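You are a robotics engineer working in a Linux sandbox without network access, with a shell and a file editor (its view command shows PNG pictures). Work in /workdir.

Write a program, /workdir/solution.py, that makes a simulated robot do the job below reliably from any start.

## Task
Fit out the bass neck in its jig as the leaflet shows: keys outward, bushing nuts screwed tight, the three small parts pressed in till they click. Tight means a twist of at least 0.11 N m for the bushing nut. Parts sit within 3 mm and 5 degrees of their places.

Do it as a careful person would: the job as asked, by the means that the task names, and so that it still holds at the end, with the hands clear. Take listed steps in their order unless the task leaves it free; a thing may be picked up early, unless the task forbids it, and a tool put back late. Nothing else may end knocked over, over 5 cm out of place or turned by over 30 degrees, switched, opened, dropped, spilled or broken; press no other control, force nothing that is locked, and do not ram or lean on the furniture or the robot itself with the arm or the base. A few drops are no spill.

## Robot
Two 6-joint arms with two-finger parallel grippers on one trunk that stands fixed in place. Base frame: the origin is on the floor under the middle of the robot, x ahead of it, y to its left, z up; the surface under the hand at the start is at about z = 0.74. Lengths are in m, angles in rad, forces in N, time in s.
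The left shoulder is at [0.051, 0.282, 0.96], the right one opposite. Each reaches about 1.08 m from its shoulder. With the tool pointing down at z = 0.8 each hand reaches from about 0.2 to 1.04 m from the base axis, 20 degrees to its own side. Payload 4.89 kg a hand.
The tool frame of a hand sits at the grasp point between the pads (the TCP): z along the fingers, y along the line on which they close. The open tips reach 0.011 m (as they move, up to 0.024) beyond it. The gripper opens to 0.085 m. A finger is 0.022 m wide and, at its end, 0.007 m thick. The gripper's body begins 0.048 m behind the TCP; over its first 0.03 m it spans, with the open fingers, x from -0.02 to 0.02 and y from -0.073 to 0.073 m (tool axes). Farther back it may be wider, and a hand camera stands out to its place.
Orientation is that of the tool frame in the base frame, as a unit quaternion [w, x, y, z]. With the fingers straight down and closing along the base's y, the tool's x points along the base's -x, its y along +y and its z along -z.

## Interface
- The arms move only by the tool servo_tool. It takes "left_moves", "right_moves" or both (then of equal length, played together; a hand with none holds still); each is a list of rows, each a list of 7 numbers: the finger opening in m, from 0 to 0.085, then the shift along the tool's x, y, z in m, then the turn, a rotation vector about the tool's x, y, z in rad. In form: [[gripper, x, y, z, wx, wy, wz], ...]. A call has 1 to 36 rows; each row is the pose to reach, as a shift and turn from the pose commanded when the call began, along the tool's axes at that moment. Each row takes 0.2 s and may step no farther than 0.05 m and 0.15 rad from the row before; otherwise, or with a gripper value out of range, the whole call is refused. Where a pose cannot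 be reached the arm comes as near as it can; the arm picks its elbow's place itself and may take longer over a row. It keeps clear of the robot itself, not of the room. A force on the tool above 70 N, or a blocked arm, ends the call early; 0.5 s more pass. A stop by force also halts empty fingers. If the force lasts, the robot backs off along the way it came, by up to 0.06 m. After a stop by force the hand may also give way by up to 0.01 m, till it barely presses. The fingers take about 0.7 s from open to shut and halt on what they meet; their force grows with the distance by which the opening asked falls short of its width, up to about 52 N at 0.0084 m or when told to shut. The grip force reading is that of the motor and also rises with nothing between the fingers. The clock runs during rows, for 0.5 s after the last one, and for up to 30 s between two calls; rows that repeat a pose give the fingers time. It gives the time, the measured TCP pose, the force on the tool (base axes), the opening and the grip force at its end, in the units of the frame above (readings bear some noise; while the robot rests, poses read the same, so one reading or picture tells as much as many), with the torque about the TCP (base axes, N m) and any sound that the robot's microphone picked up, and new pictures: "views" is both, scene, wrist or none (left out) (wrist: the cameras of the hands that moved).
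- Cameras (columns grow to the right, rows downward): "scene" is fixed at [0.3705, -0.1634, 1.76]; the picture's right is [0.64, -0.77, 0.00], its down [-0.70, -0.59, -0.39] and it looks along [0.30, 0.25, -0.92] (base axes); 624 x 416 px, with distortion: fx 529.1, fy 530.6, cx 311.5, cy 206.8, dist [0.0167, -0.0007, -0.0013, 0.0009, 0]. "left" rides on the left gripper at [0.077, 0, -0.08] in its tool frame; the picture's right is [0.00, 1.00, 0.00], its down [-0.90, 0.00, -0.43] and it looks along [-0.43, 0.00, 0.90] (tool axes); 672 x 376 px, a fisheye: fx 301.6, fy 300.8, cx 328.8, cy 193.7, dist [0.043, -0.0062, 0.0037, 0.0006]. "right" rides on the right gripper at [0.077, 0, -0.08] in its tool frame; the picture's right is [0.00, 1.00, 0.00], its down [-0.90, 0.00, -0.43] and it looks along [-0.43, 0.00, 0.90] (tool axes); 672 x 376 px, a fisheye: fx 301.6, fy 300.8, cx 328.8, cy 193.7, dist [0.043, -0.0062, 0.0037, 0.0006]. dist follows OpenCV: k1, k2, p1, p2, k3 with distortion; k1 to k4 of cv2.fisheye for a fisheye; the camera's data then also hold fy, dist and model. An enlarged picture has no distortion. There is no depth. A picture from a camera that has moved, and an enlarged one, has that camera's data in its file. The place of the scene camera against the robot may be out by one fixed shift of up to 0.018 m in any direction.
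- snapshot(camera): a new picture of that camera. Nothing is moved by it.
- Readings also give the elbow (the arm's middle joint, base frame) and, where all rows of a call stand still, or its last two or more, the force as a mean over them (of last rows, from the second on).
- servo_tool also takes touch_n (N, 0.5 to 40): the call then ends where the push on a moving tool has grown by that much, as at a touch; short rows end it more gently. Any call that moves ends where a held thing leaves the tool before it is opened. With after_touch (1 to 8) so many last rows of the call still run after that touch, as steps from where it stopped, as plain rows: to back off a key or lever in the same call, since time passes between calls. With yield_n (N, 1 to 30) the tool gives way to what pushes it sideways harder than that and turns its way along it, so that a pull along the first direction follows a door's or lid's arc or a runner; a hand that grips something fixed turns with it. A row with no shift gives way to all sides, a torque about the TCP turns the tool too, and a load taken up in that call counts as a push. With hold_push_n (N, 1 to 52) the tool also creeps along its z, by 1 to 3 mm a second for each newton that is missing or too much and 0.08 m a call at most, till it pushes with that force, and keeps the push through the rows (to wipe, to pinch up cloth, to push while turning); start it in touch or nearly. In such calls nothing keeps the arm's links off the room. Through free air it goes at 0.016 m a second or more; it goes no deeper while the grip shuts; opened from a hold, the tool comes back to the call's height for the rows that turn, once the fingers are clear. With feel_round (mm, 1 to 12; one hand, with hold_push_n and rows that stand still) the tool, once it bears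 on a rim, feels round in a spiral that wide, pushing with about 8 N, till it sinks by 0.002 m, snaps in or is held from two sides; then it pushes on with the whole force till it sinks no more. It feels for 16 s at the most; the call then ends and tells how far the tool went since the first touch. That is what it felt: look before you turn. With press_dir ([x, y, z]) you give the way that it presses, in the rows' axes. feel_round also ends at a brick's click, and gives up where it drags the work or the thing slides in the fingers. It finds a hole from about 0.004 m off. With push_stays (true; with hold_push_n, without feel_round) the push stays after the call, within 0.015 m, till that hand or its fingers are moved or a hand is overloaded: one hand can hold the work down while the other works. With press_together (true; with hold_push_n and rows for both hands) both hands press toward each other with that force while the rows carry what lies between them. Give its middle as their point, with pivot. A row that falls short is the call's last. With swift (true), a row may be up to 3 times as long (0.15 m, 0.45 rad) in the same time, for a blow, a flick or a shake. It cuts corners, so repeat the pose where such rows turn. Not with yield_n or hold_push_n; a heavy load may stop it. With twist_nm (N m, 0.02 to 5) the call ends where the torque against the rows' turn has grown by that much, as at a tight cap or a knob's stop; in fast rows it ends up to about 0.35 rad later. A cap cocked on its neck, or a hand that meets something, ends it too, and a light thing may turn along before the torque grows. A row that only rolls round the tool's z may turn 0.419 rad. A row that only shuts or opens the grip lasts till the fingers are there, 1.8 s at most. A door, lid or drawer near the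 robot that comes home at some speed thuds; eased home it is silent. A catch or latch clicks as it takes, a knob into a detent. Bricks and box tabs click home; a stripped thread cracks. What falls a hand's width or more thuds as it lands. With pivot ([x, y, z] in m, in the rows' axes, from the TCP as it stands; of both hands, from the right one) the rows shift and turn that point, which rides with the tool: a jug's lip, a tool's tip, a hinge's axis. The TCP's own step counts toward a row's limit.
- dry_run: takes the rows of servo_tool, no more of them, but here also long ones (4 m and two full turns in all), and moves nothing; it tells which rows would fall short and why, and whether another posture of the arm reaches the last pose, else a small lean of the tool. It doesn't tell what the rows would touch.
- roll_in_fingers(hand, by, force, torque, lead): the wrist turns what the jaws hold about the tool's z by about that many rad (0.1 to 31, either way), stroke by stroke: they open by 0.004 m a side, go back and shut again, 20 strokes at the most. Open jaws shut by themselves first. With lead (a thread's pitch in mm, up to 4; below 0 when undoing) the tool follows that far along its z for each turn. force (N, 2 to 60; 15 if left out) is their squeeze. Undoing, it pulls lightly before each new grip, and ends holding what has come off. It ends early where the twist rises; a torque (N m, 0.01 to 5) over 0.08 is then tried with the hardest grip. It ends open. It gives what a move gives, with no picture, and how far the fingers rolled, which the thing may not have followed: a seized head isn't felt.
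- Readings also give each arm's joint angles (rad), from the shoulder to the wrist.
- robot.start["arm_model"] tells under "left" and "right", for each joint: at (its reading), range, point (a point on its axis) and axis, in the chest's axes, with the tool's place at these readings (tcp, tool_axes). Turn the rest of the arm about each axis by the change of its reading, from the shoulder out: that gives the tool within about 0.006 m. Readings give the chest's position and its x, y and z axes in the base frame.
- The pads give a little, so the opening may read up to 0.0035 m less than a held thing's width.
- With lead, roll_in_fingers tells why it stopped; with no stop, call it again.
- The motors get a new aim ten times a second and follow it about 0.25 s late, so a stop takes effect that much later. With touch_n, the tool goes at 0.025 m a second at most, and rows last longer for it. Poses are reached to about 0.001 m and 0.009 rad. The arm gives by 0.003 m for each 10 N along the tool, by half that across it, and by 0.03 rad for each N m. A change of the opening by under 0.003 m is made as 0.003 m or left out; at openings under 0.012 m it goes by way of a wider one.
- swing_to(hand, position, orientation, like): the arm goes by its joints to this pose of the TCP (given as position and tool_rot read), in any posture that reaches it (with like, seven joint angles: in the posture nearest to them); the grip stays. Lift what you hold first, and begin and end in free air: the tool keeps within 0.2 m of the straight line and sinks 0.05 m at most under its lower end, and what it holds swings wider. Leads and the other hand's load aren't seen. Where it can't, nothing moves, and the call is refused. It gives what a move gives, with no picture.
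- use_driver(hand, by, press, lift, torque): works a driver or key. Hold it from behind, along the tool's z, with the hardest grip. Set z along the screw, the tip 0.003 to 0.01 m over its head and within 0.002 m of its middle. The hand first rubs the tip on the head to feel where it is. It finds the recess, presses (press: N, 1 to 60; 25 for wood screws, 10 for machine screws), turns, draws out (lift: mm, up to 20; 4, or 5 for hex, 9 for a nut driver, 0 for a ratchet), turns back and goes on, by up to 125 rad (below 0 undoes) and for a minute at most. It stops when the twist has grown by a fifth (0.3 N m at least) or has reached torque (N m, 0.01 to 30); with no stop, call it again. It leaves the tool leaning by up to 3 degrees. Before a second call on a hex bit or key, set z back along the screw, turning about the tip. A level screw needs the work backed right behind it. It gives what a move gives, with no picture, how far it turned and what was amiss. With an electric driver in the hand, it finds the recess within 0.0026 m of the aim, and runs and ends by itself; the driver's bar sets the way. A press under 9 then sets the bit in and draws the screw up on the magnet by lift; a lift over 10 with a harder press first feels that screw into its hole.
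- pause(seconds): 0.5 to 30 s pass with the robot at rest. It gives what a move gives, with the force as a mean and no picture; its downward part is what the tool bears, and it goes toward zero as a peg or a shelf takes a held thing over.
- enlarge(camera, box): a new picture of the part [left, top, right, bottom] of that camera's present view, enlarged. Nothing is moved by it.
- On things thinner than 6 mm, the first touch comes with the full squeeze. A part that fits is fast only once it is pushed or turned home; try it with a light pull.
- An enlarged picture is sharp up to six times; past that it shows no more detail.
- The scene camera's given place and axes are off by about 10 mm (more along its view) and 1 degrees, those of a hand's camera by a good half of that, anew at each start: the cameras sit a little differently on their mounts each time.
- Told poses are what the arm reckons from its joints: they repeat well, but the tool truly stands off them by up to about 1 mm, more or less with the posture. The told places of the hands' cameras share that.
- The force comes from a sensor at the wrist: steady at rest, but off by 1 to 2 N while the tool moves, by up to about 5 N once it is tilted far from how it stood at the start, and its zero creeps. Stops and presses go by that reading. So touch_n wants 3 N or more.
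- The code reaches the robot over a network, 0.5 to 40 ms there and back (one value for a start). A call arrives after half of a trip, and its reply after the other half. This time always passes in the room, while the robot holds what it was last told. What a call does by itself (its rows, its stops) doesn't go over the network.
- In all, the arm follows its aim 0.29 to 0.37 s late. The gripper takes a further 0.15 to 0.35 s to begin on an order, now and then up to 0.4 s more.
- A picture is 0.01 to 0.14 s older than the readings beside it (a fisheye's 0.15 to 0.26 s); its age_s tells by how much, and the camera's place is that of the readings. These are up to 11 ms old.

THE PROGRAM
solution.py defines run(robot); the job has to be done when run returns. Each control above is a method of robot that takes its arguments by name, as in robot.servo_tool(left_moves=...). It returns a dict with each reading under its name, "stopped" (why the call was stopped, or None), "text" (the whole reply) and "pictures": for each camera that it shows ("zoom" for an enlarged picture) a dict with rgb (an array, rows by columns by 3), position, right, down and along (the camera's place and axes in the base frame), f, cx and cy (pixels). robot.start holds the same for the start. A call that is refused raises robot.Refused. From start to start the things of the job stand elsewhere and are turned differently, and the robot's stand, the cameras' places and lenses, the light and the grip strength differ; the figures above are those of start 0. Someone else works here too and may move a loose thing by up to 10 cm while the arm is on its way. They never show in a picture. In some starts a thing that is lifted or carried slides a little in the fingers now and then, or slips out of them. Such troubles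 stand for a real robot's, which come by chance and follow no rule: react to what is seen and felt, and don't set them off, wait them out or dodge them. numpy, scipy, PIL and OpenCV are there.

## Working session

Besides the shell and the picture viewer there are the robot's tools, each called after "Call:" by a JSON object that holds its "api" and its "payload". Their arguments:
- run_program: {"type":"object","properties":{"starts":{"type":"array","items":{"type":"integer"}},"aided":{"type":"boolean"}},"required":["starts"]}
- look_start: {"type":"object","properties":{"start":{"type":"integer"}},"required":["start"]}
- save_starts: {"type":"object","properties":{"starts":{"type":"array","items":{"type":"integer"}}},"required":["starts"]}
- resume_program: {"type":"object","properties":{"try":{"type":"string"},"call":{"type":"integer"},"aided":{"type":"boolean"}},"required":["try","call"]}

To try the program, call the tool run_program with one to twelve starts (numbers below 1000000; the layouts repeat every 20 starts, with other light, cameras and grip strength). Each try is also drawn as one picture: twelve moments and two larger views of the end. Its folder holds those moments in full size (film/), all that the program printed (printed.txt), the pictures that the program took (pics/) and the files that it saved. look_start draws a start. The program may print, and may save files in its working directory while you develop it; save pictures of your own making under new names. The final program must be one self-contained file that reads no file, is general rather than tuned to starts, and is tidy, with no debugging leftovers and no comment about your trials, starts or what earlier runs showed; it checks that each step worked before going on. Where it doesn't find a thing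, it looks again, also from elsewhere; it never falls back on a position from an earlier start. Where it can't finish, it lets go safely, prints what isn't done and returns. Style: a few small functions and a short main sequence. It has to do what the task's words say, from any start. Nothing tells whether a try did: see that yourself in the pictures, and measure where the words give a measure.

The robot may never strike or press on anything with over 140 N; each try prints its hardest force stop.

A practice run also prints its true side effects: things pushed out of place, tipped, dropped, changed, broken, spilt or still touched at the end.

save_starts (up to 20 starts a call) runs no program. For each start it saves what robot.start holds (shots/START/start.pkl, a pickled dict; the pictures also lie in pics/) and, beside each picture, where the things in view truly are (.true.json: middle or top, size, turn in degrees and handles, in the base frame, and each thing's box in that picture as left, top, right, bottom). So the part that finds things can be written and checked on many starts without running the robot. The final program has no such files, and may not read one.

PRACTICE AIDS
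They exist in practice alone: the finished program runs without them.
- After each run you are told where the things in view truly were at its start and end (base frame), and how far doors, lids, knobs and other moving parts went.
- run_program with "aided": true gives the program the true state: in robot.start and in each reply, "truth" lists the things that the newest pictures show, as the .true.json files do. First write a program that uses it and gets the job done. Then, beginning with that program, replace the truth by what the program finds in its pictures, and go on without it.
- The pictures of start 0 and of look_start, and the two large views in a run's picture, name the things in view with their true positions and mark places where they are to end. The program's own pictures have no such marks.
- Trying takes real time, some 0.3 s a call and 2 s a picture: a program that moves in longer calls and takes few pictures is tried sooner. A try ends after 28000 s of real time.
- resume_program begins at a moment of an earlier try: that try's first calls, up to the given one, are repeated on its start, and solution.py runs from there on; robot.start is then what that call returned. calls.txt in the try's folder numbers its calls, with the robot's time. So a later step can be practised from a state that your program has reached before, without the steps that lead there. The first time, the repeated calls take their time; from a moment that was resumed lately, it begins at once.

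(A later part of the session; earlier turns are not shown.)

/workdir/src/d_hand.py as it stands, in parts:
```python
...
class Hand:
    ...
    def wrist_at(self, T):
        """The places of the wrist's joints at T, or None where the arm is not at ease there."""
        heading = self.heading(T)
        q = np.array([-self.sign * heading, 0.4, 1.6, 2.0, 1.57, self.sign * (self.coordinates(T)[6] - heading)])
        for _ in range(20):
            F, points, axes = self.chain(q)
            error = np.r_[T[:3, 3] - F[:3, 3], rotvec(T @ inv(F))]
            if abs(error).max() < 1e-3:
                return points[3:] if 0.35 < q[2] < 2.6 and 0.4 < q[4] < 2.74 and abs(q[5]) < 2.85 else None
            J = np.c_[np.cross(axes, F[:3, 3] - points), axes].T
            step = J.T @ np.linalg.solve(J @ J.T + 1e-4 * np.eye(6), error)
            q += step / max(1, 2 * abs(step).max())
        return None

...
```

```bash
cd /workdir && cat src/h_handle.py src/i_fit.py
```

```text
# ---------------------------------------------------------------- handling

CAMERA_UP, CAMERA_DOWN = np.radians([-62, 43])
UPRIGHT, INVERTED = np.radians([15, 160])


@dataclass
class Load:
    """A held thing, whose own pose is still that at which it was taken, its width and its pose in the tool's frame."""
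    thing: Thing
    width: float
    held: np.ndarray


def best(options, trouble):
    """The rest of the option with the greatest merit."""
    options = ranked(option for option in options if option[0] > -np.inf)
    if not options:
        raise Trouble(trouble)
    log("merit", f"{options[0][0]:.2f} of", len(options))  #D
    return options[0][1:]


def look_between(hand, kind, T):
    """A picture of the part of a thing that lies at the fingertips of a tool at T."""
    return hand.look(apply(T, 0.02 * Z), min(0.2, 3 * kind.shape.radius + 0.04))


def holds_still(hand):
    return abs(hand.width - hand.load.width) < 3 * MM


def pick(bench, hand, thing, grip, width, low=False):
    """Takes a thing with the tool at the pose grip in its frame; low is a light grip close over the top that it lies on."""
    kind, others = thing.kind, bench.solids(thing.middle, thing)
    hand.opening = width + 2 * ROOM
    bench.go(hand, raised(thing.T @ grip, 0.045))
    view = look_between(hand, kind, thing.T @ grip)
    found = refine([view], kind.shape, thing.T, LYING, (2, 1.2, 0.7, 0.4), others)
    log("pick", hand.side, kind.name, view.n, f"e {evidence([view], kind.shape, found, others):.2f}", mm(apply(found, kind.shape.middle) - thing.middle), f"yaw {np.degrees(yaw_of(thing.T @ grip @ pose(R=DOWN))):.0f}")  #D
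    snap("pick", [view], [(kind.shape, found)])  #D
    if evidence([view], kind.shape, found, others) < 0.4:
        raise Trouble(f"the {kind.name} is not where it was")
    thing.T, T = found, found @ grip
    hand.settle(raised(T, 0.04), within=1 * MM)
    touched = hand.touch_down(T[2, 3] + 4 * MM, step=5 * MM)
    if not touched:
        hand.settle(raised(T, 4 * MM), within=0.5 * MM)
        touched = hand.touch_down(T[2, 3] - 3 * MM * low)
    log("  down", touched, mm(hand.T[:3, 3] - T[:3, 3]))  #D
    if touched and hand.T[2, 3] > T[2, 3] + 2 * MM:
        raise Trouble(f"the fingers land on something at the {kind.name}")
    if touched:
        hand.rise(tip_reach(width) - tip_reach(hand.opening) + 0.4 * MM)
    hand.grip(width - 5 * MM if low else 0)
    held = inv(grip)
    held[[0, 2], 3] = (inv(hand.T) @ thing.T)[[0, 2], 3]
    hand.load = Load(thing, width, held)
    log("  grip", mm(hand.width), "of", mm(width), hand.read("grip_force"), hand.read("contact_force"), mm(hand.T[:3, 3] - T[:3, 3]))  #D
    bench.drop(thing)
    if not (holds_still(hand) and hand.rise(0.03) and holds_still(hand)):
        raise Trouble(f"the {kind.name} is not in the hand")


def carry(bench, hand, goal):
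    """Brings the load to a pose. Where the neck has to be turned round, that is done in front of the jig."""
    goal = goal @ inv(hand.load.held)
    if hand.load.thing.kind is NECK and gap(hand.T, goal)[1] > 0.5:
        place = [bench.one(JIG).T[0, 3] - 0.07, goal[1, 3], CRUISE]
        for T in (hand.T, goal):
            bench.go(hand, pose(place, T[:3, :3]))
    bench.go(hand, goal)
    if not holds_still(hand):
        raise Trouble(f"the {hand.load.thing.kind.name} has slipped out")


def release(hand, room=ROOM):
    hand.grip(hand.load.width + 2 * room)
    hand.load = None
    hand.rise(0.04)


def resting_places(bench, hand, pitch):
    """Poses of the tool, at a pitch, in which its load is down on a free part of the bench, with their merits."""
    load, jig = hand.load, bench.one(JIG).T[:3, 3]
    places = np.array([[max(0.34, jig[0] - x), jig[1] - y, TABLE + 0.01]
                       for x in (0.14, 0.19, 0.24) for y in np.arange(-0.15, 0.46, 0.05)])
    room = np.min([thing.distance(places) for thing in bench.things], axis=0).clip(0, 0.08)
    worth = 30 * room - norm(places - hand.T[:3, 3], axis=1)
    tips = level(rect(-0.011, 0.011, 0, 0), tip_reach(load.width))
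    points = np.r_[apply(load.held, load.thing.kind.shape.points), tips]
    for k, yaw in product(np.argsort(-worth)[:8], np.radians(ROUND)):
        T = tool_pose((0, 0, 0), yaw, pitch)
        T[:3, 3] = [*(places[k] - apply(T @ load.held, load.thing.kind.shape.middle))[:2], TABLE - apply(T, points)[:, 2].min()]
        top_away = (T @ load.held)[0, 2]
        yield worth[k] - 0.5 * top_away + bench.ease(hand, raised(T, 2 * MM), load.width + 4 * ROOM), T


def set_down(bench, hand, pitch=0.0):
    """Lays the load down: the neck where it came from, a part on a free place."""
    load = hand.load
    if load.thing.kind is not NECK:
        load.thing.T = best(resting_places(bench, hand, pitch), "there is no free place on the bench")[0] @ load.held
    carry(bench, hand, raised(load.thing.T, 0.025))
    hand.touch_down(hand.T[2, 3] - 0.018, step=5 * MM) or hand.touch_down(hand.T[2, 3] - 0.012)
    log("set down", pp(load.thing.T), mm(hand.T[:3, 3] - (load.thing.T @ inv(load.held))[:3, 3]), f"yaw {np.degrees(yaw_of(hand.T @ pose(R=DOWN))):.0f} pitch {np.degrees(pitch):.0f}")  #D
    snap("down", [look_between(hand, load.thing.kind, hand.T)], [(load.thing.kind.shape, hand.T @ load.held)])  #D
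    release(hand, 2 * ROOM)
    bench.add(load.thing)


def turning_holds(thing):
    """Ways to take a part that does not stand by a leaning hand, and to turn it toward upright."""
    tilt, up = tilt_of(thing.T), thing.T[:3, 2]
    (along, width, depth), lean = np.multiply(thing.kind.pivot[:3], MM), np.radians(thing.kind.pivot[3])
    point = apply(thing.T, along * Z)
    height = point[2] - thing.points[:, 2].min() - 0.5 * MM
    aside = max(-6 * MM, 11 * MM - (height - depth * np.cos(lean)) / np.sin(lean))
    inverted = tilt > INVERTED
    tops = np.arctan2(*thing.T[1::-1, 0]) + np.radians([*thing.kind.turns, 180]) if inverted else [np.arctan2(up[1], up[0])]
    for top, side in product(tops, (1, -1)):
        T = tool_pose(point, top + np.pi * (side > 0), side * lean) @ pose([-side * aside, 0, depth - tip_reach(width)])
        pitch = np.clip(side * (lean - tilt), CAMERA_UP, CAMERA_DOWN)
        left = tilt - abs(pitch - side * lean)
        if abs(T[:3, 1] @ thing.T[:3, :3]).max() > 0.98 and left < 0.45 or inverted:
            yield 4 - left, T, width, pitch


def pinches(thing):
    """Ways to take a part from straight above, also with the fingers off its middle, and to leave it as it lies."""
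    tilt = tilt_of(thing.T)
    ahead = thing.T[:3, 2 if UPRIGHT < tilt < INVERTED else 0]
    any_way = len(thing.kind.yaws) > 2 and not UPRIGHT < tilt < INVERTED
    tips = thing.T[2, 3] + thing.kind.hold[2] * MM if tilt < UPRIGHT else thing.middle[2] - 2 * MM
    for yaw, aside in product(range(0, 360, 15 if any_way else 90), (0, -7 * MM, 7 * MM)):
        T = tool_pose([*thing.core[:2], tips], np.arctan2(ahead[1], ahead[0]) + np.radians(yaw))
        across = apply(inv(T), thing.points[thing.points[:, 2] > tips])[:, 1]
        width = np.ptp(across)
        yield -30 * abs(aside), T @ pose([aside, across.min() + width / 2, -tip_reach(width)]), width, 0


def hold_options(bench, thing):
    """Ways to take a part and lay it down again: their merit, the hand, its pose, the width and the last pitch."""
    holds = [*pinches(thing), *(turning_holds(thing) if tilt_of(thing.T) > UPRIGHT else ())]
    return [(worth + bench.ease(hand, T, width + 2 * ROOM), hand, T, width, pitch)
            for hand in bench.hands for worth, T, width, pitch in holds if width + 2 * ROOM < OPEN]


def shift(bench, thing):
    """Brings a part to a free place, and nearer to upright if it can."""
    hand, T, width, pitch = best(hold_options(bench, thing), f"the {thing.kind.name} is out of the fingers' reach")
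    pick(bench, hand, thing, inv(thing.T) @ T, width, low=pitch != 0)
    set_down(bench, hand, pitch)


def let_go(bench):
    """Frees the hands after trouble, and lifts them."""
    for hand in bench.hands:
        if hand.load and not holds_still(hand):
            bench.lost_at = hand.T[:3, 3]
            hand.grip(max(hand.width, hand.load.width) + 2 * ROOM)
            hand.load = None
        hand.rise(max(0.001, CRUISE - hand.T[2, 3]))
        if hand.load:
            set_down(bench, hand, np.arcsin(-hand.T[2, 0]))


# ---------------------------------------------------------------- fitting

TIGHT = 0.16
MISSES = np.r_[np.zeros((2, 2)), ring(0.8, corners=4), ring(1.6, corners=4)] * MM


def look_again(bench, thing):
    """The thing as it lies now, or None if it has gone."""
    bench.drop(thing)
    if thing.kind is not NECK:
        return examine(bench, [thing.kind], thing.core)
    views = sum((look_at(bench, apply(thing.T, [x, 0, 0.02]), 0.25, 0.22, [0]) for x in (0.02, 0.2, 0.38)), [])
    others = bench.solids(thing.middle, within=0.3)
    T = refine(views, NECK.shape, thing.T, AFLOAT, (4, 3, 2, 1, 0.6, 0.4), others)
    log("neck", f"{evidence(views, NECK.shape, T, others):.2f}", pp(T), [v.n for v in views])  #D
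    if evidence(views, NECK.shape, T, others) < 0.5:
        return None
    bench.add(Thing(NECK, T))
    return bench.one(NECK)


def fitting_options(bench, thing, seat):
    """Ways to take an upright thing to a seat: their merit, the hand, the grip, and the turn about the seat's axis."""
    opening = thing.kind.hold[1] * MM + 2 * ROOM
    turns = [pose(R=rot(turn * Z)) for turn in np.radians(thing.kind.turns)]
    for hand, grip in product(bench.hands, thing.kind.grips()):
        taking = bench.ease(hand, thing.T @ grip, opening)
        for turn in turns if taking > -np.inf else ():
            yield taking + bench.ease(hand, raised(seat @ turn @ grip, 4 * MM), opening), hand, grip, turn


def fetch(bench, step):
    """Takes a loose thing of the step's kind in the hold for fitting; gives the hand and the seat in the base's frame."""
    kind, seat = step.kind, bench.one(step.base).T @ step.seat
    for _ in range(7):
        search(bench, [kind])
        loose = [thing for thing in bench.all(kind) if not thing.step]
        if not loose:
            raise Trouble(f"no loose {kind.name} is found")
        thing = look_again(bench, min(loose, key=lambda thing: norm(thing.middle - seat[:3, 3])))
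        if not thing:
            continue
        options = list(fitting_options(bench, thing, seat)) if tilt_of(thing.T) < UPRIGHT else []
        if kind is NECK or any(option[0] > -np.inf for option in options):
            hand, grip, turn = best(options, "the neck is out of the fingers' reach")
            pick(bench, hand, thing, grip, kind.hold[1] * MM)
            return hand, step.seat @ turn
        shift(bench, thing)
    raise Trouble(f"the {kind.name} does not come to stand")


def base_in_view(bench, view, base, near, held=()):
    """The pose of the base as one picture shows it round a point."""
    slack = np.array([2 * MM, 2 * MM, 0.01 * MM, 1e-4, 1e-4, 0.005])
    others = [*bench.solids(near, base), *held]
    return refine([view], base.kind.shape, base.T, slack, (1.5, 1, 0.6, 0.4), others, frame=pose(near))


def sight(bench, hand, base, seat):
    """Measures the load, which may have slid, and the base in one picture; gives the tool's pose that seats the load."""
    kind, tool = hand.load.thing.kind, hand.T
    view, pads, T = look_between(hand, kind, tool), tool @ pose(0.016 * Z), tool @ hand.load.held
    slack = np.array([3 * MM, 0.5 * MM, (2 if kind is NECK else 0.01) * MM, 0.01, 0.015, 0.05])
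    tipped = [pads @ pose(R=rot(pitch * Y)) @ inv(pads) @ T for pitch in np.arange(-0.4, 0.41, 0.05)]
    slid = scan([view], kind.shape, tipped, np.arange(-0.012, 0.012, 0.5 * MM)[:, None] * tool[:3, 0])[:3]
    fits = [refine([view], kind.shape, U, slack, (1, 0.7, 0.4, 0.3), frame=pads) for _, U in [(0, T), *slid]]
    sure, T = ranked((evidence([view], kind.shape, U, reach=0.3) - 0.05 * (U is not fits[0]), U) for U in fits)[0]
    log("sight", view.n, [round(evidence([view], kind.shape, U, reach=0.3), 2) for U in fits], mm((inv(tool) @ T)[:3, 3] - hand.load.held[:3, 3]), mm(rotvec(inv(tool) @ T @ inv(hand.load.held))), end="")  #D
    if sure < 0.3 or not holds_still(hand):
        raise Trouble(f"the {kind.name} is not seen in the hand")
    hand.load.held = inv(tool) @ T
    found = base_in_view(bench, view, base, tool[:3, 3], [(kind.shape, T)])
    log("base", mm(apply(found @ inv(base.T), tool[:3, 3]) - tool[:3, 3]), f"{evidence([view], base.kind.shape, found, [(kind.shape, T)]):.2f}")  #D
    snap("sight", [view], [(kind.shape, T), (base.kind.shape, found)])  #D
    return found @ seat @ inv(hand.load.held)


def feel_rim(bench, hand, base, seat):
    """Sets the load on the rim beside its seat, and learns from that how far it stands out of the fingers."""
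    rim = hand.load.thing.kind.entry[0] * MM
    beside = pose(base.T[:3, :3] @ [-3.5 * MM, 3.5 * MM, 0]) @ raised(sight(bench, hand, base, seat), rim)
    hand.settle(raised(beside, 0.014), within=0.6 * MM)
    if not (hand.touch_down(beside[2, 3] + 3 * MM, step=4 * MM) or hand.touch_down(beside[2, 3] - 4 * MM)):
        raise Trouble(f"the {hand.load.thing.kind.name} does not meet the rim")
    log("rim", mm(hand.T[:3, 3] - beside[:3, 3]), hand.read("contact_force"))  #D
    hand.load.held = inv(hand.T) @ raised(hand.T @ hand.load.held, beside[2, 3] - hand.T[2, 3])


def insert(bench, step):
    """Fetches a part, puts it into its seat and lets go of it."""
    hand, seat = fetch(bench, step)
    base, thing = bench.one(step.base), hand.load.thing
    rim, sink = np.multiply(step.kind.entry, MM)
    carry(bench, hand, raised(base.T @ seat, rim + 0.02))
    feel_rim(bench, hand, base, seat)
    for miss in MISSES:
        hand.rise(8 * MM)
        goal = sight(bench, hand, base, seat) @ pose([*miss, 0])
        hand.settle(raised(goal, rim + 2 * MM))
        hand.touch_down(goal[2, 3] - 2 * MM)
        if hand.T[2, 3] < goal[2, 3] + rim - 0.6 * MM:
            hand.push(8)
        log("in", mm(hand.T[:3, 3] - goal[:3, 3]), hand.read("contact_force"))  #D
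        if hand.T[2, 3] < goal[2, 3] + rim - sink and holds_still(hand):
            thing.T, thing.step, thing.hand, thing.grip = base.T @ seat, step, hand, inv(hand.load.held)
            release(hand)
            bench.add(thing)
            return thing
    raise Trouble(f"the {step.kind.name} does not go in")


def inspect(bench, thing):
    """Looks at a part that has been put in; gives its seat as its hand reckons it, and how high it stands over that."""
    hand, base, shape = thing.hand, bench.one(thing.step.base), thing.kind.shape
    hand.opening = thing.kind.hold[1] * MM + 2 * ROOM
    bench.go(hand, raised(thing.T @ thing.grip, 0.04))
    view, others = look_between(hand, thing.kind, thing.T @ thing.grip), bench.solids(thing.middle, thing)
    seat = base_in_view(bench, view, base, thing.middle) @ inv(base.T) @ thing.T
    turned = [seat @ pose(R=rot(turn * Z)) for turn in (np.arange(0, 1, 0.1) if thing.kind is NUT else [0])]
    T = scan([view], shape, turned, np.arange(-2, 9, 0.5)[:, None] * MM * Z, others)[0][1]
    T = refine([view], shape, T, np.array([0.4 * MM, 0.4 * MM, 3 * MM, 0.03, 0.03, 0.1]), (1, 0.6, 0.4), others)
    log("inspect", view.n, pp(inv(seat) @ T), f"{evidence([view], shape, T, others):.2f}")  #D
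    snap("inspect", [view], [(shape, T)])  #D
    if evidence([view], shape, T, others) < 0.4:
        bench.drop(thing)
        raise Trouble(f"the {thing.kind.name} is not in its seat")
    return seat, T[2, 3] - seat[2, 3]


def set_head(bench, step):
    head = bench.used_for(step) or insert(bench, step)
    if inspect(bench, head)[1] > 2.5 * MM:
        bench.drop(head)
        raise Trouble("the machine head is not down in its pocket")


def screw_nut(bench, step):
    nut = bench.used_for(step) or insert(bench, step)
    seat, height = inspect(bench, nut)
    hand, goal = nut.hand, seat @ nut.grip
    hand.settle(raised(goal, 0.036))
    hand.touch_down(goal[2, 3] + max(height, 2 * MM), step=4 * MM)
    for _ in range(6):
        hand.settle(pose([*goal[:2, 3], min(hand.T[2, 3], goal[2, 3] + max(height, 2 * MM))], hand.T[:3, :3]))
        tight, height = hand.roll(31, lead=1.0, torque=TIGHT), 3 * MM
        if tight:
            break
    hand.rise(0.04)
    if inspect(bench, nut)[1] > 1.8 * MM or not tight:
        raise Trouble("the bushing nut has not come down tight")


def press_in(bench, step):
    """Presses with shut fingers, harder and harder, till the part clicks."""
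    part = bench.used_for(step) or insert(bench, step)
    hand, (seat, height) = part.hand, inspect(bench, part)
    aside = bench.one(NECK).T[:3, 0] * -4 * MM * (step.kind is STRING_NUT)
    top = apply(seat, step.kind.shape.points[:, 2].max() * Z) + aside
    home = pose(top + tip_reach(0) * Z, seat[:3, :3] @ tool_pose((0, 0, 0), yaw_of(part.grip @ pose(R=DOWN)))[:3, :3])
    hand.heard = ""
    hand.grip(0)
    hand.settle(raised(home, max(height, 0) + 6 * MM))
    hand.touch_down(home[2, 3] - 2 * MM)
    for force in (20, 35, 52, 52):
        if "snap" not in hand.heard:
            hand.push(force)
            log("push", force, mm(hand.T[:3, 3] - home[:3, 3]), hand.read("contact_force"))  #D
    hand.rise(0.03)
    if inspect(bench, part)[1] > (2 if "snap" in hand.heard else 0.5) * MM:
        raise Trouble(f"the {step.kind.name} has not clicked home")


def clear_way(bench, neck):
    """Shifts the loose parts that the neck, once it is laid, would rest on or keep the fingers from."""
    for _ in range(8):
        loose = [thing for thing in bench.things if thing.kind in PARTS and not thing.step]
        near = [thing for thing in loose if neck.distance([thing.middle]) < 0.06]
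        bench.things.append(neck)
        blocked = [t for t in near if neck.distance(t.points).min() < 4 * MM or ranked(hold_options(bench, t))[0][0] < -0.6]
        bench.things.remove(neck)
        if not blocked:
            return
        thing = look_again(bench, blocked[0])
        if thing:
            shift(bench, thing)
        search(bench, PARTS)
    raise Trouble("the neck's place does not come clear")


def lay_neck(bench, step):
    jig = bench.one(JIG)
    seat = jig.T @ step.seat
    search(bench, PARTS)
    clear_way(bench, Thing(NECK, seat))
    hand, _ = fetch(bench, step)
    neck = hand.load.thing
    carry(bench, hand, raised(seat, 0.06))
    for miss in 2 * MISSES[:6]:
        hand.move(raised(sight(bench, hand, jig, step.seat), 0.05), step=0.02, rest=2)
        goal = sight(bench, hand, jig, step.seat) @ pose([*miss, 0])
        hand.settle(raised(goal, 0.045))
        hand.touch_down(goal[2, 3] - 3 * MM, step=4 * MM, force=6)
        log("neck in", mm(hand.T[:3, 3] - goal[:3, 3]), hand.read("contact_force"), hand.read("wrist_torque"))  #D
        if hand.T[2, 3] < goal[2, 3] + 3 * MM:
            break
        hand.rise(goal[2, 3] + 0.07 - hand.T[2, 3])
    else:
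        raise Trouble("the neck does not go over the posts")
    release(hand)
    neck.T = seat
    bench.add(neck)
    neck = look_again(bench, neck)
    if not neck or gap(neck.T, seat)[0] > 2.5 * MM or gap(neck.T, seat)[1] > 0.015:
        raise Trouble("the neck does not lie in its place")
    neck.T, neck.step = pose([*neck.T[:2, 3], seat[2, 3]], rot(yaw_of(neck.T) * Z)), step


# ---------------------------------------------------------------- the leaflet

@dataclass(eq=False)
class Step:
    """Something to do with a thing of a kind, whose seat is a pose in the frame of the base."""
    do: object
    kind: Kind
    base: Kind
    seat: np.ndarray


def seat_at(x, y, z, yaw=0):
    return pose(np.array([x, y, z]) * MM, rot(np.radians(yaw) * Z))


LEAFLET = [
    *(Step(set_head, HEAD, JIG, seat_at(x, y, 18, 180 * (y < 0))) for x, y in POSTS),
    Step(lay_neck, NECK, JIG, seat_at(0, 0, 32)),
    *(Step(screw_nut, NUT, NECK, seat_at(x, y, 9.7)) for x, y in POSTS),
    Step(press_in, STRING_NUT, NECK, seat_at(108.5, 0, 14.3)),
    Step(press_in, COVER, NECK, seat_at(81, 0, 9.3)),
    Step(press_in, RETAINER, NECK, seat_at(52, 0, 6.3)),
]


def persist(bench, do, *args, tries=5):
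    """Does something, and after trouble frees the hands and does it again."""
    for left in range(tries, 0, -1):
        try:
            if left < tries:
                let_go(bench)
            return do(bench, *args)
        except (Trouble, bench.refused) as trouble:
            print(f"Trouble: {trouble}")
    raise Trouble("giving up")


def run(robot):
    bench, todo = Bench(robot), list(LEAFLET)
    try:
        persist(bench, take_stock, tries=2)
        while todo:
            persist(bench, todo[0].do, todo[0])
            todo.pop(0)
        print("The neck is fitted out.")
    except Trouble:
        print("Not done:", ", ".join(step.kind.name for step in todo))
    persist(bench, let_go)
    for hand in bench.hands:
        bench.park(hand)
```

```bash
cd /workdir && cat mk.sh dev_common.py dv.py build.py; cat t17.py t18.py
```

```text
#!/bin/bash
# usage: mk.sh "args of dev_run"
cd /workdir; printf 'exec(open("/workdir/dev_common.py").read())\ndef run(robot): dev_run(robot,%s)\n' "$1" > dev_tail.py; python3 build.py dev_tail.py; python3 -c "import prog"
import sys, pickle, time, json, os; sys.path.insert(0,'/workdir')
from devrun import Counted
from dv import sheet, draw, cut
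cv2.setNumThreads(1)
KINDS={k.name:k for k in (JIG,BOARD,NECK,*PARTS)}
def save_state(b,done):
    n=b.hands[0].robot.n
    pickle.dump(dict(done=done,n=n,ground=b.ground,lost_at=b.lost_at,start=START[0],hands=[{k:v for k,v in h.__dict__.items() if k not in('robot','load','reply')}|dict(reply={k:v for k,v in h.reply.items() if k not in('pictures','truth')}) for h in b.hands],
        things=[(t.kind.name,t.T,t.step and LEAFLET.index(t.step),t.hand and b.hands.index(t.hand),t.grip) for t in b.things]),open(f'state{done:02d}.pkl','wb'))
    print(f'== state {done} at call {n}, real {time.time()-T0:.0f} s, cpu {time.process_time():.0f} s',flush=True)
def load_state(robot,path):
    d=pickle.load(open(f'/workdir/runs/{path}.pkl','rb')); b=Bench.__new__(Bench); b.hands=[]; robot.start=START[0]=d['start']; robot.n=d['n']
    for q in d['hands']:
        h=Hand.__new__(Hand); h.__dict__.update(q); h.robot=robot; h.load=None; b.hands.append(h)
    b.things=[Thing(KINDS[n],T,None if s is None else LEAFLET[s],None if h is None else b.hands[h],g) for n,T,s,h,g in d['things']]
    b.ground,b.lost_at,b.refused=d['ground'],d['lost_at'],robot.Refused
    return b,d['done']
START=[None]; T0=time.time()
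def snap(name,views,items,others=()):
    for v in views: cv2.imwrite(f'd{v.n:03d}_{name}.jpg',draw(v,items,others=others)[...,::-1])
def log(*a,**k): print('   ',*a,**k,flush=True)
REC=[]
_look=Hand.look
def _rec(self,target,span):
    v=_look(self,target,span); v.side=self.side
    cv2.imwrite(f'v{len(REC):03d}.png',v.rgb[...,::-1],[cv2.IMWRITE_PNG_COMPRESSION,1])
    REC.append(dict(f=v.f,centre=v.centre,told_tool=v.told_tool,on_tool=v.on_tool,width=self.width,world=self.world,mount=self.mount,side=self.side,target=np.array(target),span=span,call=self.robot.n))
    v.n=len(REC)-1; pickle.dump(REC,open('views.pkl','wb')); return v
Hand.look=_rec
def only_put(bench,step):
    inspect(bench,bench.used_for(step) or insert(bench,step))
def dev_run(robot,resume=None,steps=range(12),roll=True):
    robot=Counted(robot)
    if not roll:
        for s in LEAFLET:
            if s.kind is NUT: s.do=only_put
    try:
        if resume: b,done=load_state(robot,resume)
        else:
            START[0]={k:v for k,v in robot.start.items() if k!='truth'}
            b,done=Bench(robot),0; persist(b,take_stock,tries=2); save_state(b,0)
        for k in steps:
            if k<done: continue
            print('-- step',k,LEAFLET[k].kind.name,flush=True); persist(b,LEAFLET[k].do,LEAFLET[k]); save_state(b,k+1)
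    except Trouble as t: print('NOT DONE',t)
    persist(b,let_go)
    for h in b.hands: b.park(h)
"dev helpers"
import pickle, json, time
import numpy as np, cv2
from prog import *
np.set_printoptions(suppress=True,precision=4,linewidth=170)
def sheet(name,ims,cols=3,scale=1.0):
    ims=[cv2.resize(i,None,fx=scale,fy=scale,interpolation=cv2.INTER_AREA if scale<1 else cv2.INTER_CUBIC) for i in ims]
    h=max(i.shape[0] for i in ims); w=max(i.shape[1] for i in ims); rows=(len(ims)+cols-1)//cols
    M=np.zeros((h*rows,w*min(cols,len(ims)),3),np.uint8)
    for k,i in enumerate(ims): M[(k//cols)*h:(k//cols)*h+i.shape[0],(k%cols)*w:(k%cols)*w+i.shape[1]]=i
    cv2.imwrite(name,M[...,::-1])
def draw(v,items,k=1,im=None,others=()):
    im=cv2.resize(v.rgb,None,fx=k,fy=k,interpolation=cv2.INTER_CUBIC) if im is None else im
    cols=[(255,0,255),(0,255,0),(0,255,255),(255,255,0),(255,80,0)]
    for n,(shape,T) in enumerate(items):
        for p in v.outline(shape,T,others)[1]: cv2.circle(im,tuple(int(round(16*((c+.5)*k-.5))) for c in p),9,cols[n%5],-1,cv2.LINE_AA,4)
    return im
def cut(v,im,P,half,k=1):
    c=(v.project(P)*k).astype(int); im=cv2.copyMakeBorder(im,half,half,half,half,0); c=np.clip(c,0,im.shape[0]-2*half)
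    return im[c[1]:c[1]+2*half,c[0]:c[0]+2*half]
class FakeHand:
    def __init__(s): s.world,s.mount,s.white,s.width=np.eye(4),np.zeros(6),np.ones(3),.085
def load(path):
    d=pickle.load(open(path,'rb')); V=[]; H={'left':FakeHand(),'right':FakeHand()}
    for side in H:
        px=np.concatenate([q['pic']['rgb'][::8,::8].reshape(-1,3) for q in d['views'] if q['side']==side and q['tag']=='survey'] or [d['start']['pictures'][side]['rgb'].reshape(-1,3)])
        H[side].white=np.median(px,0)
    for q in d['views']:
        H[q['side']].width=q['width']; v=View(q['pic'],q['tool'][:3,:3],H[q['side']]); v.side,v.tag=q['side'],q['tag']; V.append(v)
    return d,V,H
def recorded(run,idx=None):
    R=pickle.load(open(f'/workdir/runs/{run}/views.pkl','rb')); out=[]
    for i in (range(len(R)) if idx is None else idx):
        q=R[i]; h=FakeHand(); h.__dict__.update(q); C=q['told_tool']@q['on_tool']
        v=View(dict(rgb=cv2.imread(f'/workdir/runs/{run}/v{i:03d}.png')[...,::-1].copy(),f=q['f'],cx=q['centre'][0],cy=q['centre'][1],position=C[:3,3],right=C[:3,0],down=C[:3,1],along=C[:3,2]),q['told_tool'][:3,:3],h)
        v.side,v.target,v.span,v.n,v.call=q['side'],q['target'],q['span'],i,q['call']; out.append(v)
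    return out
import glob,sys
sys.path.insert(0,'/workdir/tmp')
def rundir(s): return [p.split('/')[-1] for p in sorted(glob.glob(f'/workdir/runs/02[01]_start{s}'))][0]
def state(s): return pickle.load(open(f'/workdir/runs/{rundir(s)}/state.pkl','rb'))
def cal_views(s,side):
    R=pickle.load(open(f'/workdir/runs/{rundir(s)}/views.pkl','rb')); st=state(s)
    idx=[i for i in range(st['first']) if R[i]['side']==side]; V=recorded(rundir(s),idx)
    for v in V: v.white=[h['white'] for h in st['hands'] if h['side']==side][0]
    return V
def mm(v): return (np.asarray(v)*1e3).round(2)
def pp(T): return f"{mm(T[:3,3])} yaw {np.degrees(yaw_of(T)):.2f} tilt {np.degrees(tilt_of(T)):.2f}"
def survey_views(s):
    st=state(s); C=pickle.load(open('/workdir/tmp/cals.pkl','rb'))[s]; T=C['right'][1]; jig=pose([*T[:2,3],TABLE],rot(yaw_of(T)*Z))
    n=len(pickle.load(open(f'/workdir/runs/{rundir(s)}/views.pkl','rb'))); V=recorded(rundir(s),range(st['first'],n))
    for v in V: v.place(pose(jig[:3,3]-C[v.side][1][:3,3]),C[v.side][0])
    return V,jig
def truth(s):
    from o import things
    return things(s%20)
def bench_of(s,J):
    B=pickle.load(open('/workdir/tmp/bigs.pkl','rb'))[s]; b=Bench.__new__(Bench); b.hands=[]
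    b.things=[Thing(JIG,J),Thing(NECK,B["bass neck"]),Thing(BOARD,B["parts board"])]; return b
SMALL={k.name:k for k in PARTS}
import glob,sys
src=''.join(open(f).read() for f in sorted(glob.glob('/workdir/src/[a-y]_*.py'))).rstrip()+'\n'
open('/workdir/prog.py','w').write(src)
if len(sys.argv)>1:
    if sys.argv[1]=='final': out=''.join(l for l in src.splitlines(True) if not l.rstrip().endswith('#D'))
    else: out=src+'\n\n'+open(sys.argv[1]).read()
    open('/workdir/solution.py','w').write(out)
"offline planning check on the 20 layouts"
from dv import *
import prog
from multiprocessing import Pool
D=pickle.load(open('tmp/ident.pkl','rb'))
class R:
    Refused=Exception
def mk(s):
    r=R(); r.start=pickle.load(open(f'runs/{rundir(s)}/start.pkl','rb')); b=Bench(r); V,J=survey_views(s); B=pickle.load(open('tmp/bigs.pkl','rb'))[s]
    b.add(Thing(JIG,J)); return b,B
def parts(s):
    for t in truth(s):
        if t['name'] in SMALL:
            k=SMALL[t['name']]; q=[o for o in D[s] if o[0]==k.name and norm(apply(o[3],k.shape.middle)-t['centre'])<.005]
            if q: yield Thing(k,max(q,key=lambda o:o[1]+o[2])[3])
            else:
                Rr=rot(np.radians(t['yaw'])*Z)@rot(np.radians(t['tilt'])*Y); yield Thing(k,pose(np.array(t['centre'])-Rr@k.shape.middle,Rr))
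def one(s):
    b,B=mk(s); out=[]; t0=time.time()
    class Hs: pass
    got=[]
    b.go=lambda h,T:got.append((h.side[0],T))
    for h in b.hands: h.look=lambda t,sp:1
    n=len(survey(b,b.one(JIG).T[:3,3]+[-.03,-.14,.01],(.3,.5),0)); leans=[np.degrees(tilt_of(T@pose(R=DOWN))) for _,T in got]
    out.append(f'{s} survey {n} steep {sum(l<10 for l in leans)} maxx {max(T[0,3] for _,T in got)-b.one(JIG).T[0,3]:.2f}')
    b.add(Thing(NECK,B['bass neck'])); b.add(Thing(BOARD,B['parts board'])); P=list(parts(s)); few=[]
    for t in P:
        got.clear(); n=len(look_round(b,t.core,.1))
        if n<2 or max(np.degrees(tilt_of(T@pose(R=DOWN))) for _,T in got)>10: few.append((t.kind.name[:3],n,[round(np.degrees(tilt_of(T@pose(R=DOWN)))+12) for _,T in got]))
    out.append(str(few))
    for t in P: b.add(t)
    for st in LEAFLET:
        seat=b.one(st.base).T@st.seat; t=min([t for t in b.all(st.kind) if not t.step],key=lambda t:norm(t.middle-seat[:3,3]))
        if st.kind is NECK:
            neck=Thing(NECK,seat); near=[u for u in b.things if u.kind in PARTS and not u.step and neck.distance([u.middle])<.06]; b.things.append(neck)
            out.append('near'+str([(u.kind.name[:3],int(neck.distance(u.points).min()*1e3),round(float(ranked(hold_options(b,u))[0][0]),1)) for u in near])); b.things.remove(neck)
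        if tilt_of(t.T)>.25:
            o=ranked(hold_options(b,t))[0]; out.append(f'TURN({t.kind.name[:3]} {np.degrees(tilt_of(t.T)):.0f} {o[1].side[0]} {o[0]:.1f} {np.degrees(o[4]):.0f})')
            o[1].load=Load(t,o[3],inv(o[2])@t.T); b.things.remove(t); m,T=ranked(resting_places(b,o[1],o[4]))[0]; out.append(f'down {m:.1f}'); b.add(t)
            t.T=pose([*(T@o[1].load.held)[:2,3],TABLE],rot(yaw_of(T@o[1].load.held)*Z))
        o=ranked(fitting_options(b,t,seat)); out.append(f'{st.kind.name[:3]} {o[0][1].side[0]}{o[0][0]:.1f}' if o else f'{st.kind.name} NONE')
        t.T,t.step=seat,st
    print(*out,f'{time.time()-t0:.0f}s',flush=True)
if __name__=='__main__':
    cv2.setNumThreads(1); Pool(2).map(one,[int(a) for a in sys.argv[1:]] or range(20,40),1)
from t17 import *
ims=[]
def why(b,T,op):
    allt=b.things; r=[]
    for t in allt:
        b.things=[t]; r.append((round(b.clearance(T,op)*1e3,1),t.kind.name[:5]))
    b.things=allt; return sorted(r)[:2]
for s in range(20,40):
    b,B=mk(s); b.add(Thing(NECK,B['bass neck'])); b.add(Thing(BOARD,B['parts board'])); P=list(parts(s))
    for t in P: b.add(t)
    V=None
    for t in P:
        o=ranked(hold_options(b,t))
        want=0
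        
        if o[0][0]<-.5:
            H=[*pinches(t)]; c=max(H,key=lambda h:b.clearance(h[1],h[2]+2*ROOM)+(h[0]>0)*.0005)
            print(s,t.kind.name,mm(apply(inv(b.one(JIG).T),t.middle)),'tilt %.0f'%np.degrees(tilt_of(t.T)),'merit %.1f'%o[0][0],'best room',why(b,c[1],c[2]+2*ROOM),'worth %.1f'%c[0],[h.reaches(c[1]) for h in b.hands],'exp',mm(b.exposure(c[1],c[2]+2*ROOM)))
            V=V or survey_views(s)[0]; v=min([v for v in V if v.shows(t.middle)],key=lambda v:norm(v.project(t.middle)-v.centre)); im=cut(v,draw(v,[(t.kind.shape,t.T)],2),t.middle,100,2).copy(); cv2.putText(im,str(s),(2,14),0,.5,(0,255,0)); ims.append(im)
sheet('tmp/m.png',ims,7)
```

```bash
cd /workdir && sed -i 's/0.35 < q\[2\] < 2.6 and 0.4 < q\[4\] < 2.74 and abs(q\[5\]) < 2.85/0.35 < q[2] < 2.78 and 0.4 < q[4] < 2.74 and abs(q[5]) < 2.9/' src/d_hand.py && grep -n "2.78" src/d_hand.py && cat devrun.py && ./mk.sh "roll=False"
```

```text
77:                return points[3:] if 0.35 < q[2] < 2.78 and 0.4 < q[4] < 2.74 and abs(q[5]) < 2.9 else None
"dev-only helpers for runs"
import pickle, numpy as np, cv2, time
class Counted:
    def __init__(s,robot): s.__dict__.update(r=robot,n=0,start=robot.start,Refused=robot.Refused,last=robot.start)
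    def __getattr__(s,name):
        f=getattr(s.r,name)
        def g(**k):
            s.n+=1; s.last=f(**k); return s.last
        return g
```

Call:
{"api": "run_program", "payload": {"starts": [0,1], "aided": true}}

```text
start 0: the program ran to its end; ended at 1516 s after 784 calls; force stops 0; side effects: none; picture: runs/022_start0/film.png
truly, at the start (base frame, m): bass neck middle [0.852, -0.143, 0.752], turned -92.0 degrees; machine head middle [0.557, 0.3, 0.766], turned 11.0 degrees; machine head middle [0.527, 0.037, 0.766], turned 172.0 degrees; machine head middle [0.733, -0.308, 0.766], turned 85.0 degrees; machine head middle [0.612, -0.299, 0.766], turned 46.0 degrees; bushing nut middle [0.58, 0.039, 0.748], turned -167.0 degrees; bushing nut middle [0.645, 0.37, 0.748], turned -40.0 degrees; bushing nut middle [0.844, 0.142, 0.748], turned -134.0 degrees; bushing nut middle [0.571, -0.04, 0.748], turned -160.0 degrees; string nut middle [0.861, 0.208, 0.743], turned -142.0 degrees; truss rod cover middle [0.498, 0.157, 0.744], turned -152.0 degrees; string retainer middle [0.617, 0.079, 0.749], turned -111.0 degrees; parts board middle [0.755, 0.321, 0.749], turned -90.0 degrees
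truly, at the end (base frame, m): bass neck middle [0.714, -0.039, 0.785], turned -90.0 degrees; machine head middle [0.761, 0.177, 0.784], turned -90.0 degrees; machine head middle [0.665, 0.177, 0.784], turned 90.0 degrees; machine head middle [0.761, 0.125, 0.784], turned -90.0 degrees; machine head middle [0.665, 0.125, 0.785], turned 90.0 degrees; bushing nut middle [0.688, 0.177, 0.795], turned -150.0 degrees; bushing nut middle [0.688, 0.125, 0.795], turned -30.0 degrees; bushing nut middle [0.738, 0.177, 0.795], turned -149.0 degrees; bushing nut middle [0.738, 0.125, 0.795], turned -149.0 degrees; string nut middle [0.713, 0.042, 0.796], turned 90.0 degrees; truss rod cover middle [0.498, 0.157, 0.744], turned -152.0 degrees; string retainer middle [0.617, 0.079, 0.749], turned -111.0 degrees; clothes brush middle [0.465, -0.675, 0.818], turned -82.0 degrees; folded orange t-shirt middle [0.507, -0.677, 0.792], turned -90.0 degrees; sticker roll middle [0.555, -0.69, 0.814], turned -90.0 degrees; folded orange t-shirt middle [0.511, -0.675, 0.75], turned -91.0 degrees
the force on the tool changed by as much as was asked; the commanded pose now lies on the row's line, as far along as the tool got  ]
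    push 20 [ 0.5 -0.2  3.3] [-5.8  2.7 20. ]
    push 35 [0.4 0.  2.9] [-9.7  4.4 34.3]
    push 52 [0.5 0.  2.8] [-14.4   6.9  51.9]
    push 52 [ 0.5 -0.1  2.8] [-14.4   6.7  52.1]
    inspect 159 [-0.4  0.4  4.4] yaw 0.3 tilt 0.3 0.91
Trouble: the string nut has not clicked home
    inspect 160 [-0.4  0.3  4.2] yaw 0.3 tilt 0.1 0.91
      [ stopped in row 9 (left hand): the force on the tool changed by as much as was asked; the commanded pose now lies on the row's line, as far along as the tool got  ]
    push 20 [0.1 0.  3.1] [-5.9  3.  19.9]
    push 35 [0.1 0.  2.9] [-9.5  4.7 33.9]
    push 52 [0.1 0.  2.7] [-13.9   7.   51.7]
    push 52 [ 0.1 -0.1  2.7] [-13.8   6.8  51.7]
    inspect 161 [-0.2  0.1  4.8] yaw 0.7 tilt 1.2 0.93
Trouble: the string nut has not clicked home
    inspect 162 [-0.2  0.5  4.7] yaw 0.5 tilt 1.0 0.92
      [ stopped in row 9 (left hand): the force on the tool changed by as much as was asked; the commanded pose now lies on the row's line, as far along as the tool got  ]
    push 20 [-0.1 -0.2  3.2] [-5.9  2.8 19.9]
    push 35 [-0.3 -0.5  2.9] [-9.9  4.9 35.9]
    push 52 [-0.3 -0.5  2.8] [-14.    7.   52.1]
    push 52 [-0.2 -0.6  2.8] [-13.7   6.7  51.9]
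    inspect 163 [-0.1 -0.1  5. ] yaw 1.0 tilt 1.3 0.92
Trouble: the string nut has not clicked home
    inspect 164 [-0.1  0.1  4.4] yaw 0.7 tilt 1.2 0.92
      [ stopped in row 9 (left hand): the force on the tool changed by as much as was asked; the commanded pose now lies on the row's line, as far along as the tool got  ]
    push 20 [-0.2 -0.2  3.3] [-5.9  2.7 20.2]
    push 35 [-0.2 -0.3  2.9] [-9.5  4.6 34.1]
    push 52 [-0.2 -0.4  2.7] [-14.5   7.2  53.3]
    push 52 [-0.2 -0.4  2.7] [-14.2   7.   52.1]
    inspect 165 [-0.3  0.1  5.3] yaw 0.1 tilt 0.7 0.84
Trouble: the string nut has not clicked home
    inspect 166 [-0.3 -0.3  4.8] yaw -0.4 tilt 0.9 0.83
      [ stopped in row 8 (left hand): the force on the tool changed by as much as was asked; the commanded pose now lies on the row's line, as far along as the tool got  ]
    push 20 [-0.4 -0.2  3. ] [-5.9  2.6 20.3]
    push 35 [-0.5 -0.5  2.8] [-10.1   4.6  35.6]
    push 52 [-0.5 -0.5  2.5] [-13.5   6.8  51.3]
    push 52 [-0.5 -0.6  2.5] [-14.3   6.7  53. ]
    inspect 167 [-0.7 -0.2  5.3] yaw 0.5 tilt 1.4 0.80
Trouble: the string nut has not clicked home
NOT DONE giving up

start 1: the program ran to its end; ended at 1484 s after 757 calls; force stops 0; side effects: none; picture: runs/022_start1/film.png
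truly, at the start (base frame, m): bass neck middle [0.742, -0.241, 0.752], turned -85.0 degrees; machine head middle [0.763, 0.128, 0.766], turned 165.0 degrees; machine head middle [0.475, -0.116, 0.766], turned -92.0 degrees; machine head middle [0.553, -0.455, 0.766], turned -148.0 degrees; machine head middle [0.374, -0.211, 0.766], turned 12.0 degrees; bushing nut middle [0.543, -0.026, 0.748], turned -145.0 degrees; bushing nut middle [0.631, 0.267, 0.76], turned 134.0 degrees; bushing nut middle [0.512, 0.313, 0.748], turned 36.0 degrees; bushing nut middle [0.463, 0.306, 0.748], turned -179.0 degrees; string nut middle [0.824, 0.215, 0.743], turned -65.0 degrees; truss rod cover middle [0.751, 0.208, 0.744], turned -14.0 degrees; string retainer middle [0.362, 0.329, 0.749], turned 64.0 degrees; parts board middle [0.595, 0.245, 0.749], turned -90.0 degrees
truly, at the end (base frame, m): bass neck middle [0.613, -0.089, 0.785], turned -90.0 degrees; machine head middle [0.661, 0.127, 0.784], turned -90.0 degrees; machine head middle [0.565, 0.127, 0.784], turned 90.0 degrees; machine head middle [0.565, 0.075, 0.784], turned 90.0 degrees; machine head middle [0.661, 0.075, 0.784], turned -90.0 degrees; bushing nut middle [0.588, 0.127, 0.795], turned -180.0 degrees; bushing nut middle [0.638, 0.127, 0.795], turned 150.0 degrees; bushing nut middle [0.638, 0.075, 0.795], turned -61.0 degrees; bushing nut middle [0.588, 0.075, 0.795], turned -180.0 degrees; string nut middle [0.613, -0.007, 0.796], turned 90.0 degrees; truss rod cover middle [0.751, 0.208, 0.744], turned -14.0 degrees; string retainer middle [0.362, 0.329, 0.749], turned 64.0 degrees; clothes brush middle [0.365, -0.725, 0.818], turned -82.0 degrees; sticker roll middle [0.455, -0.74, 0.814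], turned -90.0 degrees; folded orange t-shirt middle [0.407, -0.727, 0.792], turned -90.0 degrees; folded orange t-shirt middle [0.42, -0.728, 0.771], turned -89.0 degrees
hand): the force on the tool changed by as much as was asked; the commanded pose now lies on the row's line, as far along as the tool got  ]
    push 20 [-0.1 -0.   3.5] [-5.6  2.7 19.7]
    push 35 [-0.3 -0.3  3.1] [-9.3  5.5 34.7]
    push 52 [-0.3 -0.4  2.9] [-13.5   8.   51.8]
    push 52 [-0.2 -0.5  2.9] [-13.7   8.2  52.1]
    inspect 165 [ 0.2 -0.4  4.2] yaw 0.7 tilt 0.2 0.89
Trouble: the string nut has not clicked home
    inspect 166 [ 0.2 -0.4  4.3] yaw 0.7 tilt 0.2 0.89
      [ stopped in row 7 (left hand): the force on the tool changed by as much as was asked; the commanded pose now lies on the row's line, as far along as the tool got  ]
    push 20 [-0.1 -0.2  3.2] [-4.8  2.9 19.6]
    push 35 [ 0.1 -0.2  2.9] [-8.5  5.2 34.5]
    push 52 [ 0.1 -0.3  2.7] [-12.8   8.2  53.7]
    push 52 [ 0.1 -0.3  2.7] [-10.8   5.3  51.1]
    inspect 167 [ 0.2 -0.3  4. ] yaw 0.7 tilt 0.5 0.91
Trouble: the string nut has not clicked home
    inspect 168 [ 0.1 -0.4  4.1] yaw 0.7 tilt 1.1 0.91
      [ stopped in row 8 (left hand): the force on the tool changed by as much as was asked; the commanded pose now lies on the row's line, as far along as the tool got  ]
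    push 20 [0.6 0.2 3.4] [-4.2  2.  21.7]
    push 35 [ 0.6 -0.   3. ] [-7.9  4.5 36.7]
    push 52 [ 0.6 -0.   2.9] [-10.9   6.8  51.7]
    push 52 [ 0.7 -0.1  2.9] [-11.    6.6  51.7]
    inspect 169 [ 0.1 -0.5  4.5] yaw 0.8 tilt 1.7 0.89
Trouble: the string nut has not clicked home
    inspect 170 [0.3 0.1 5. ] yaw -0.2 tilt 0.6 0.80
      [ stopped in row 8 (left hand): the force on the tool changed by as much as was asked; the commanded pose now lies on the row's line, as far along as the tool got  ]
    push 20 [0.3 0.5 3.4] [-3.8  2.4 19.7]
    push 35 [0.3 0.4 3.1] [-7.3  4.6 34.7]
    push 52 [0.3 0.3 2.9] [-10.9   7.6  51.8]
    push 52 [0.3 0.2 2.9] [-11.3   7.4  51.9]
    inspect 171 [ 0.5 -0.2  5.7] yaw -0.1 tilt 1.4 0.81
Trouble: the string nut has not clicked home
    inspect 172 [0.5 0.1 5.1] yaw -0.1 tilt 1.2 0.81
      [ stopped in row 9 (left hand): the force on the tool changed by as much as was asked; the commanded pose now lies on the row's line, as far along as the tool got  ]
    push 20 [-0.2  0.   3.3] [-3.4  1.2 19.8]
    push 35 [-0.   0.   2.9] [-7.7  4.1 35.1]
    push 52 [-0.  -0.1  2.7] [-11.7   7.1  52.3]
    push 52 [-0.  -0.1  2.7] [-11.6   6.9  52. ]
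    inspect 173 [ 0.8 -0.   5.9] yaw 0.8 tilt 1.2 0.78
Trouble: the string nut has not clicked home
NOT DONE giving up
```

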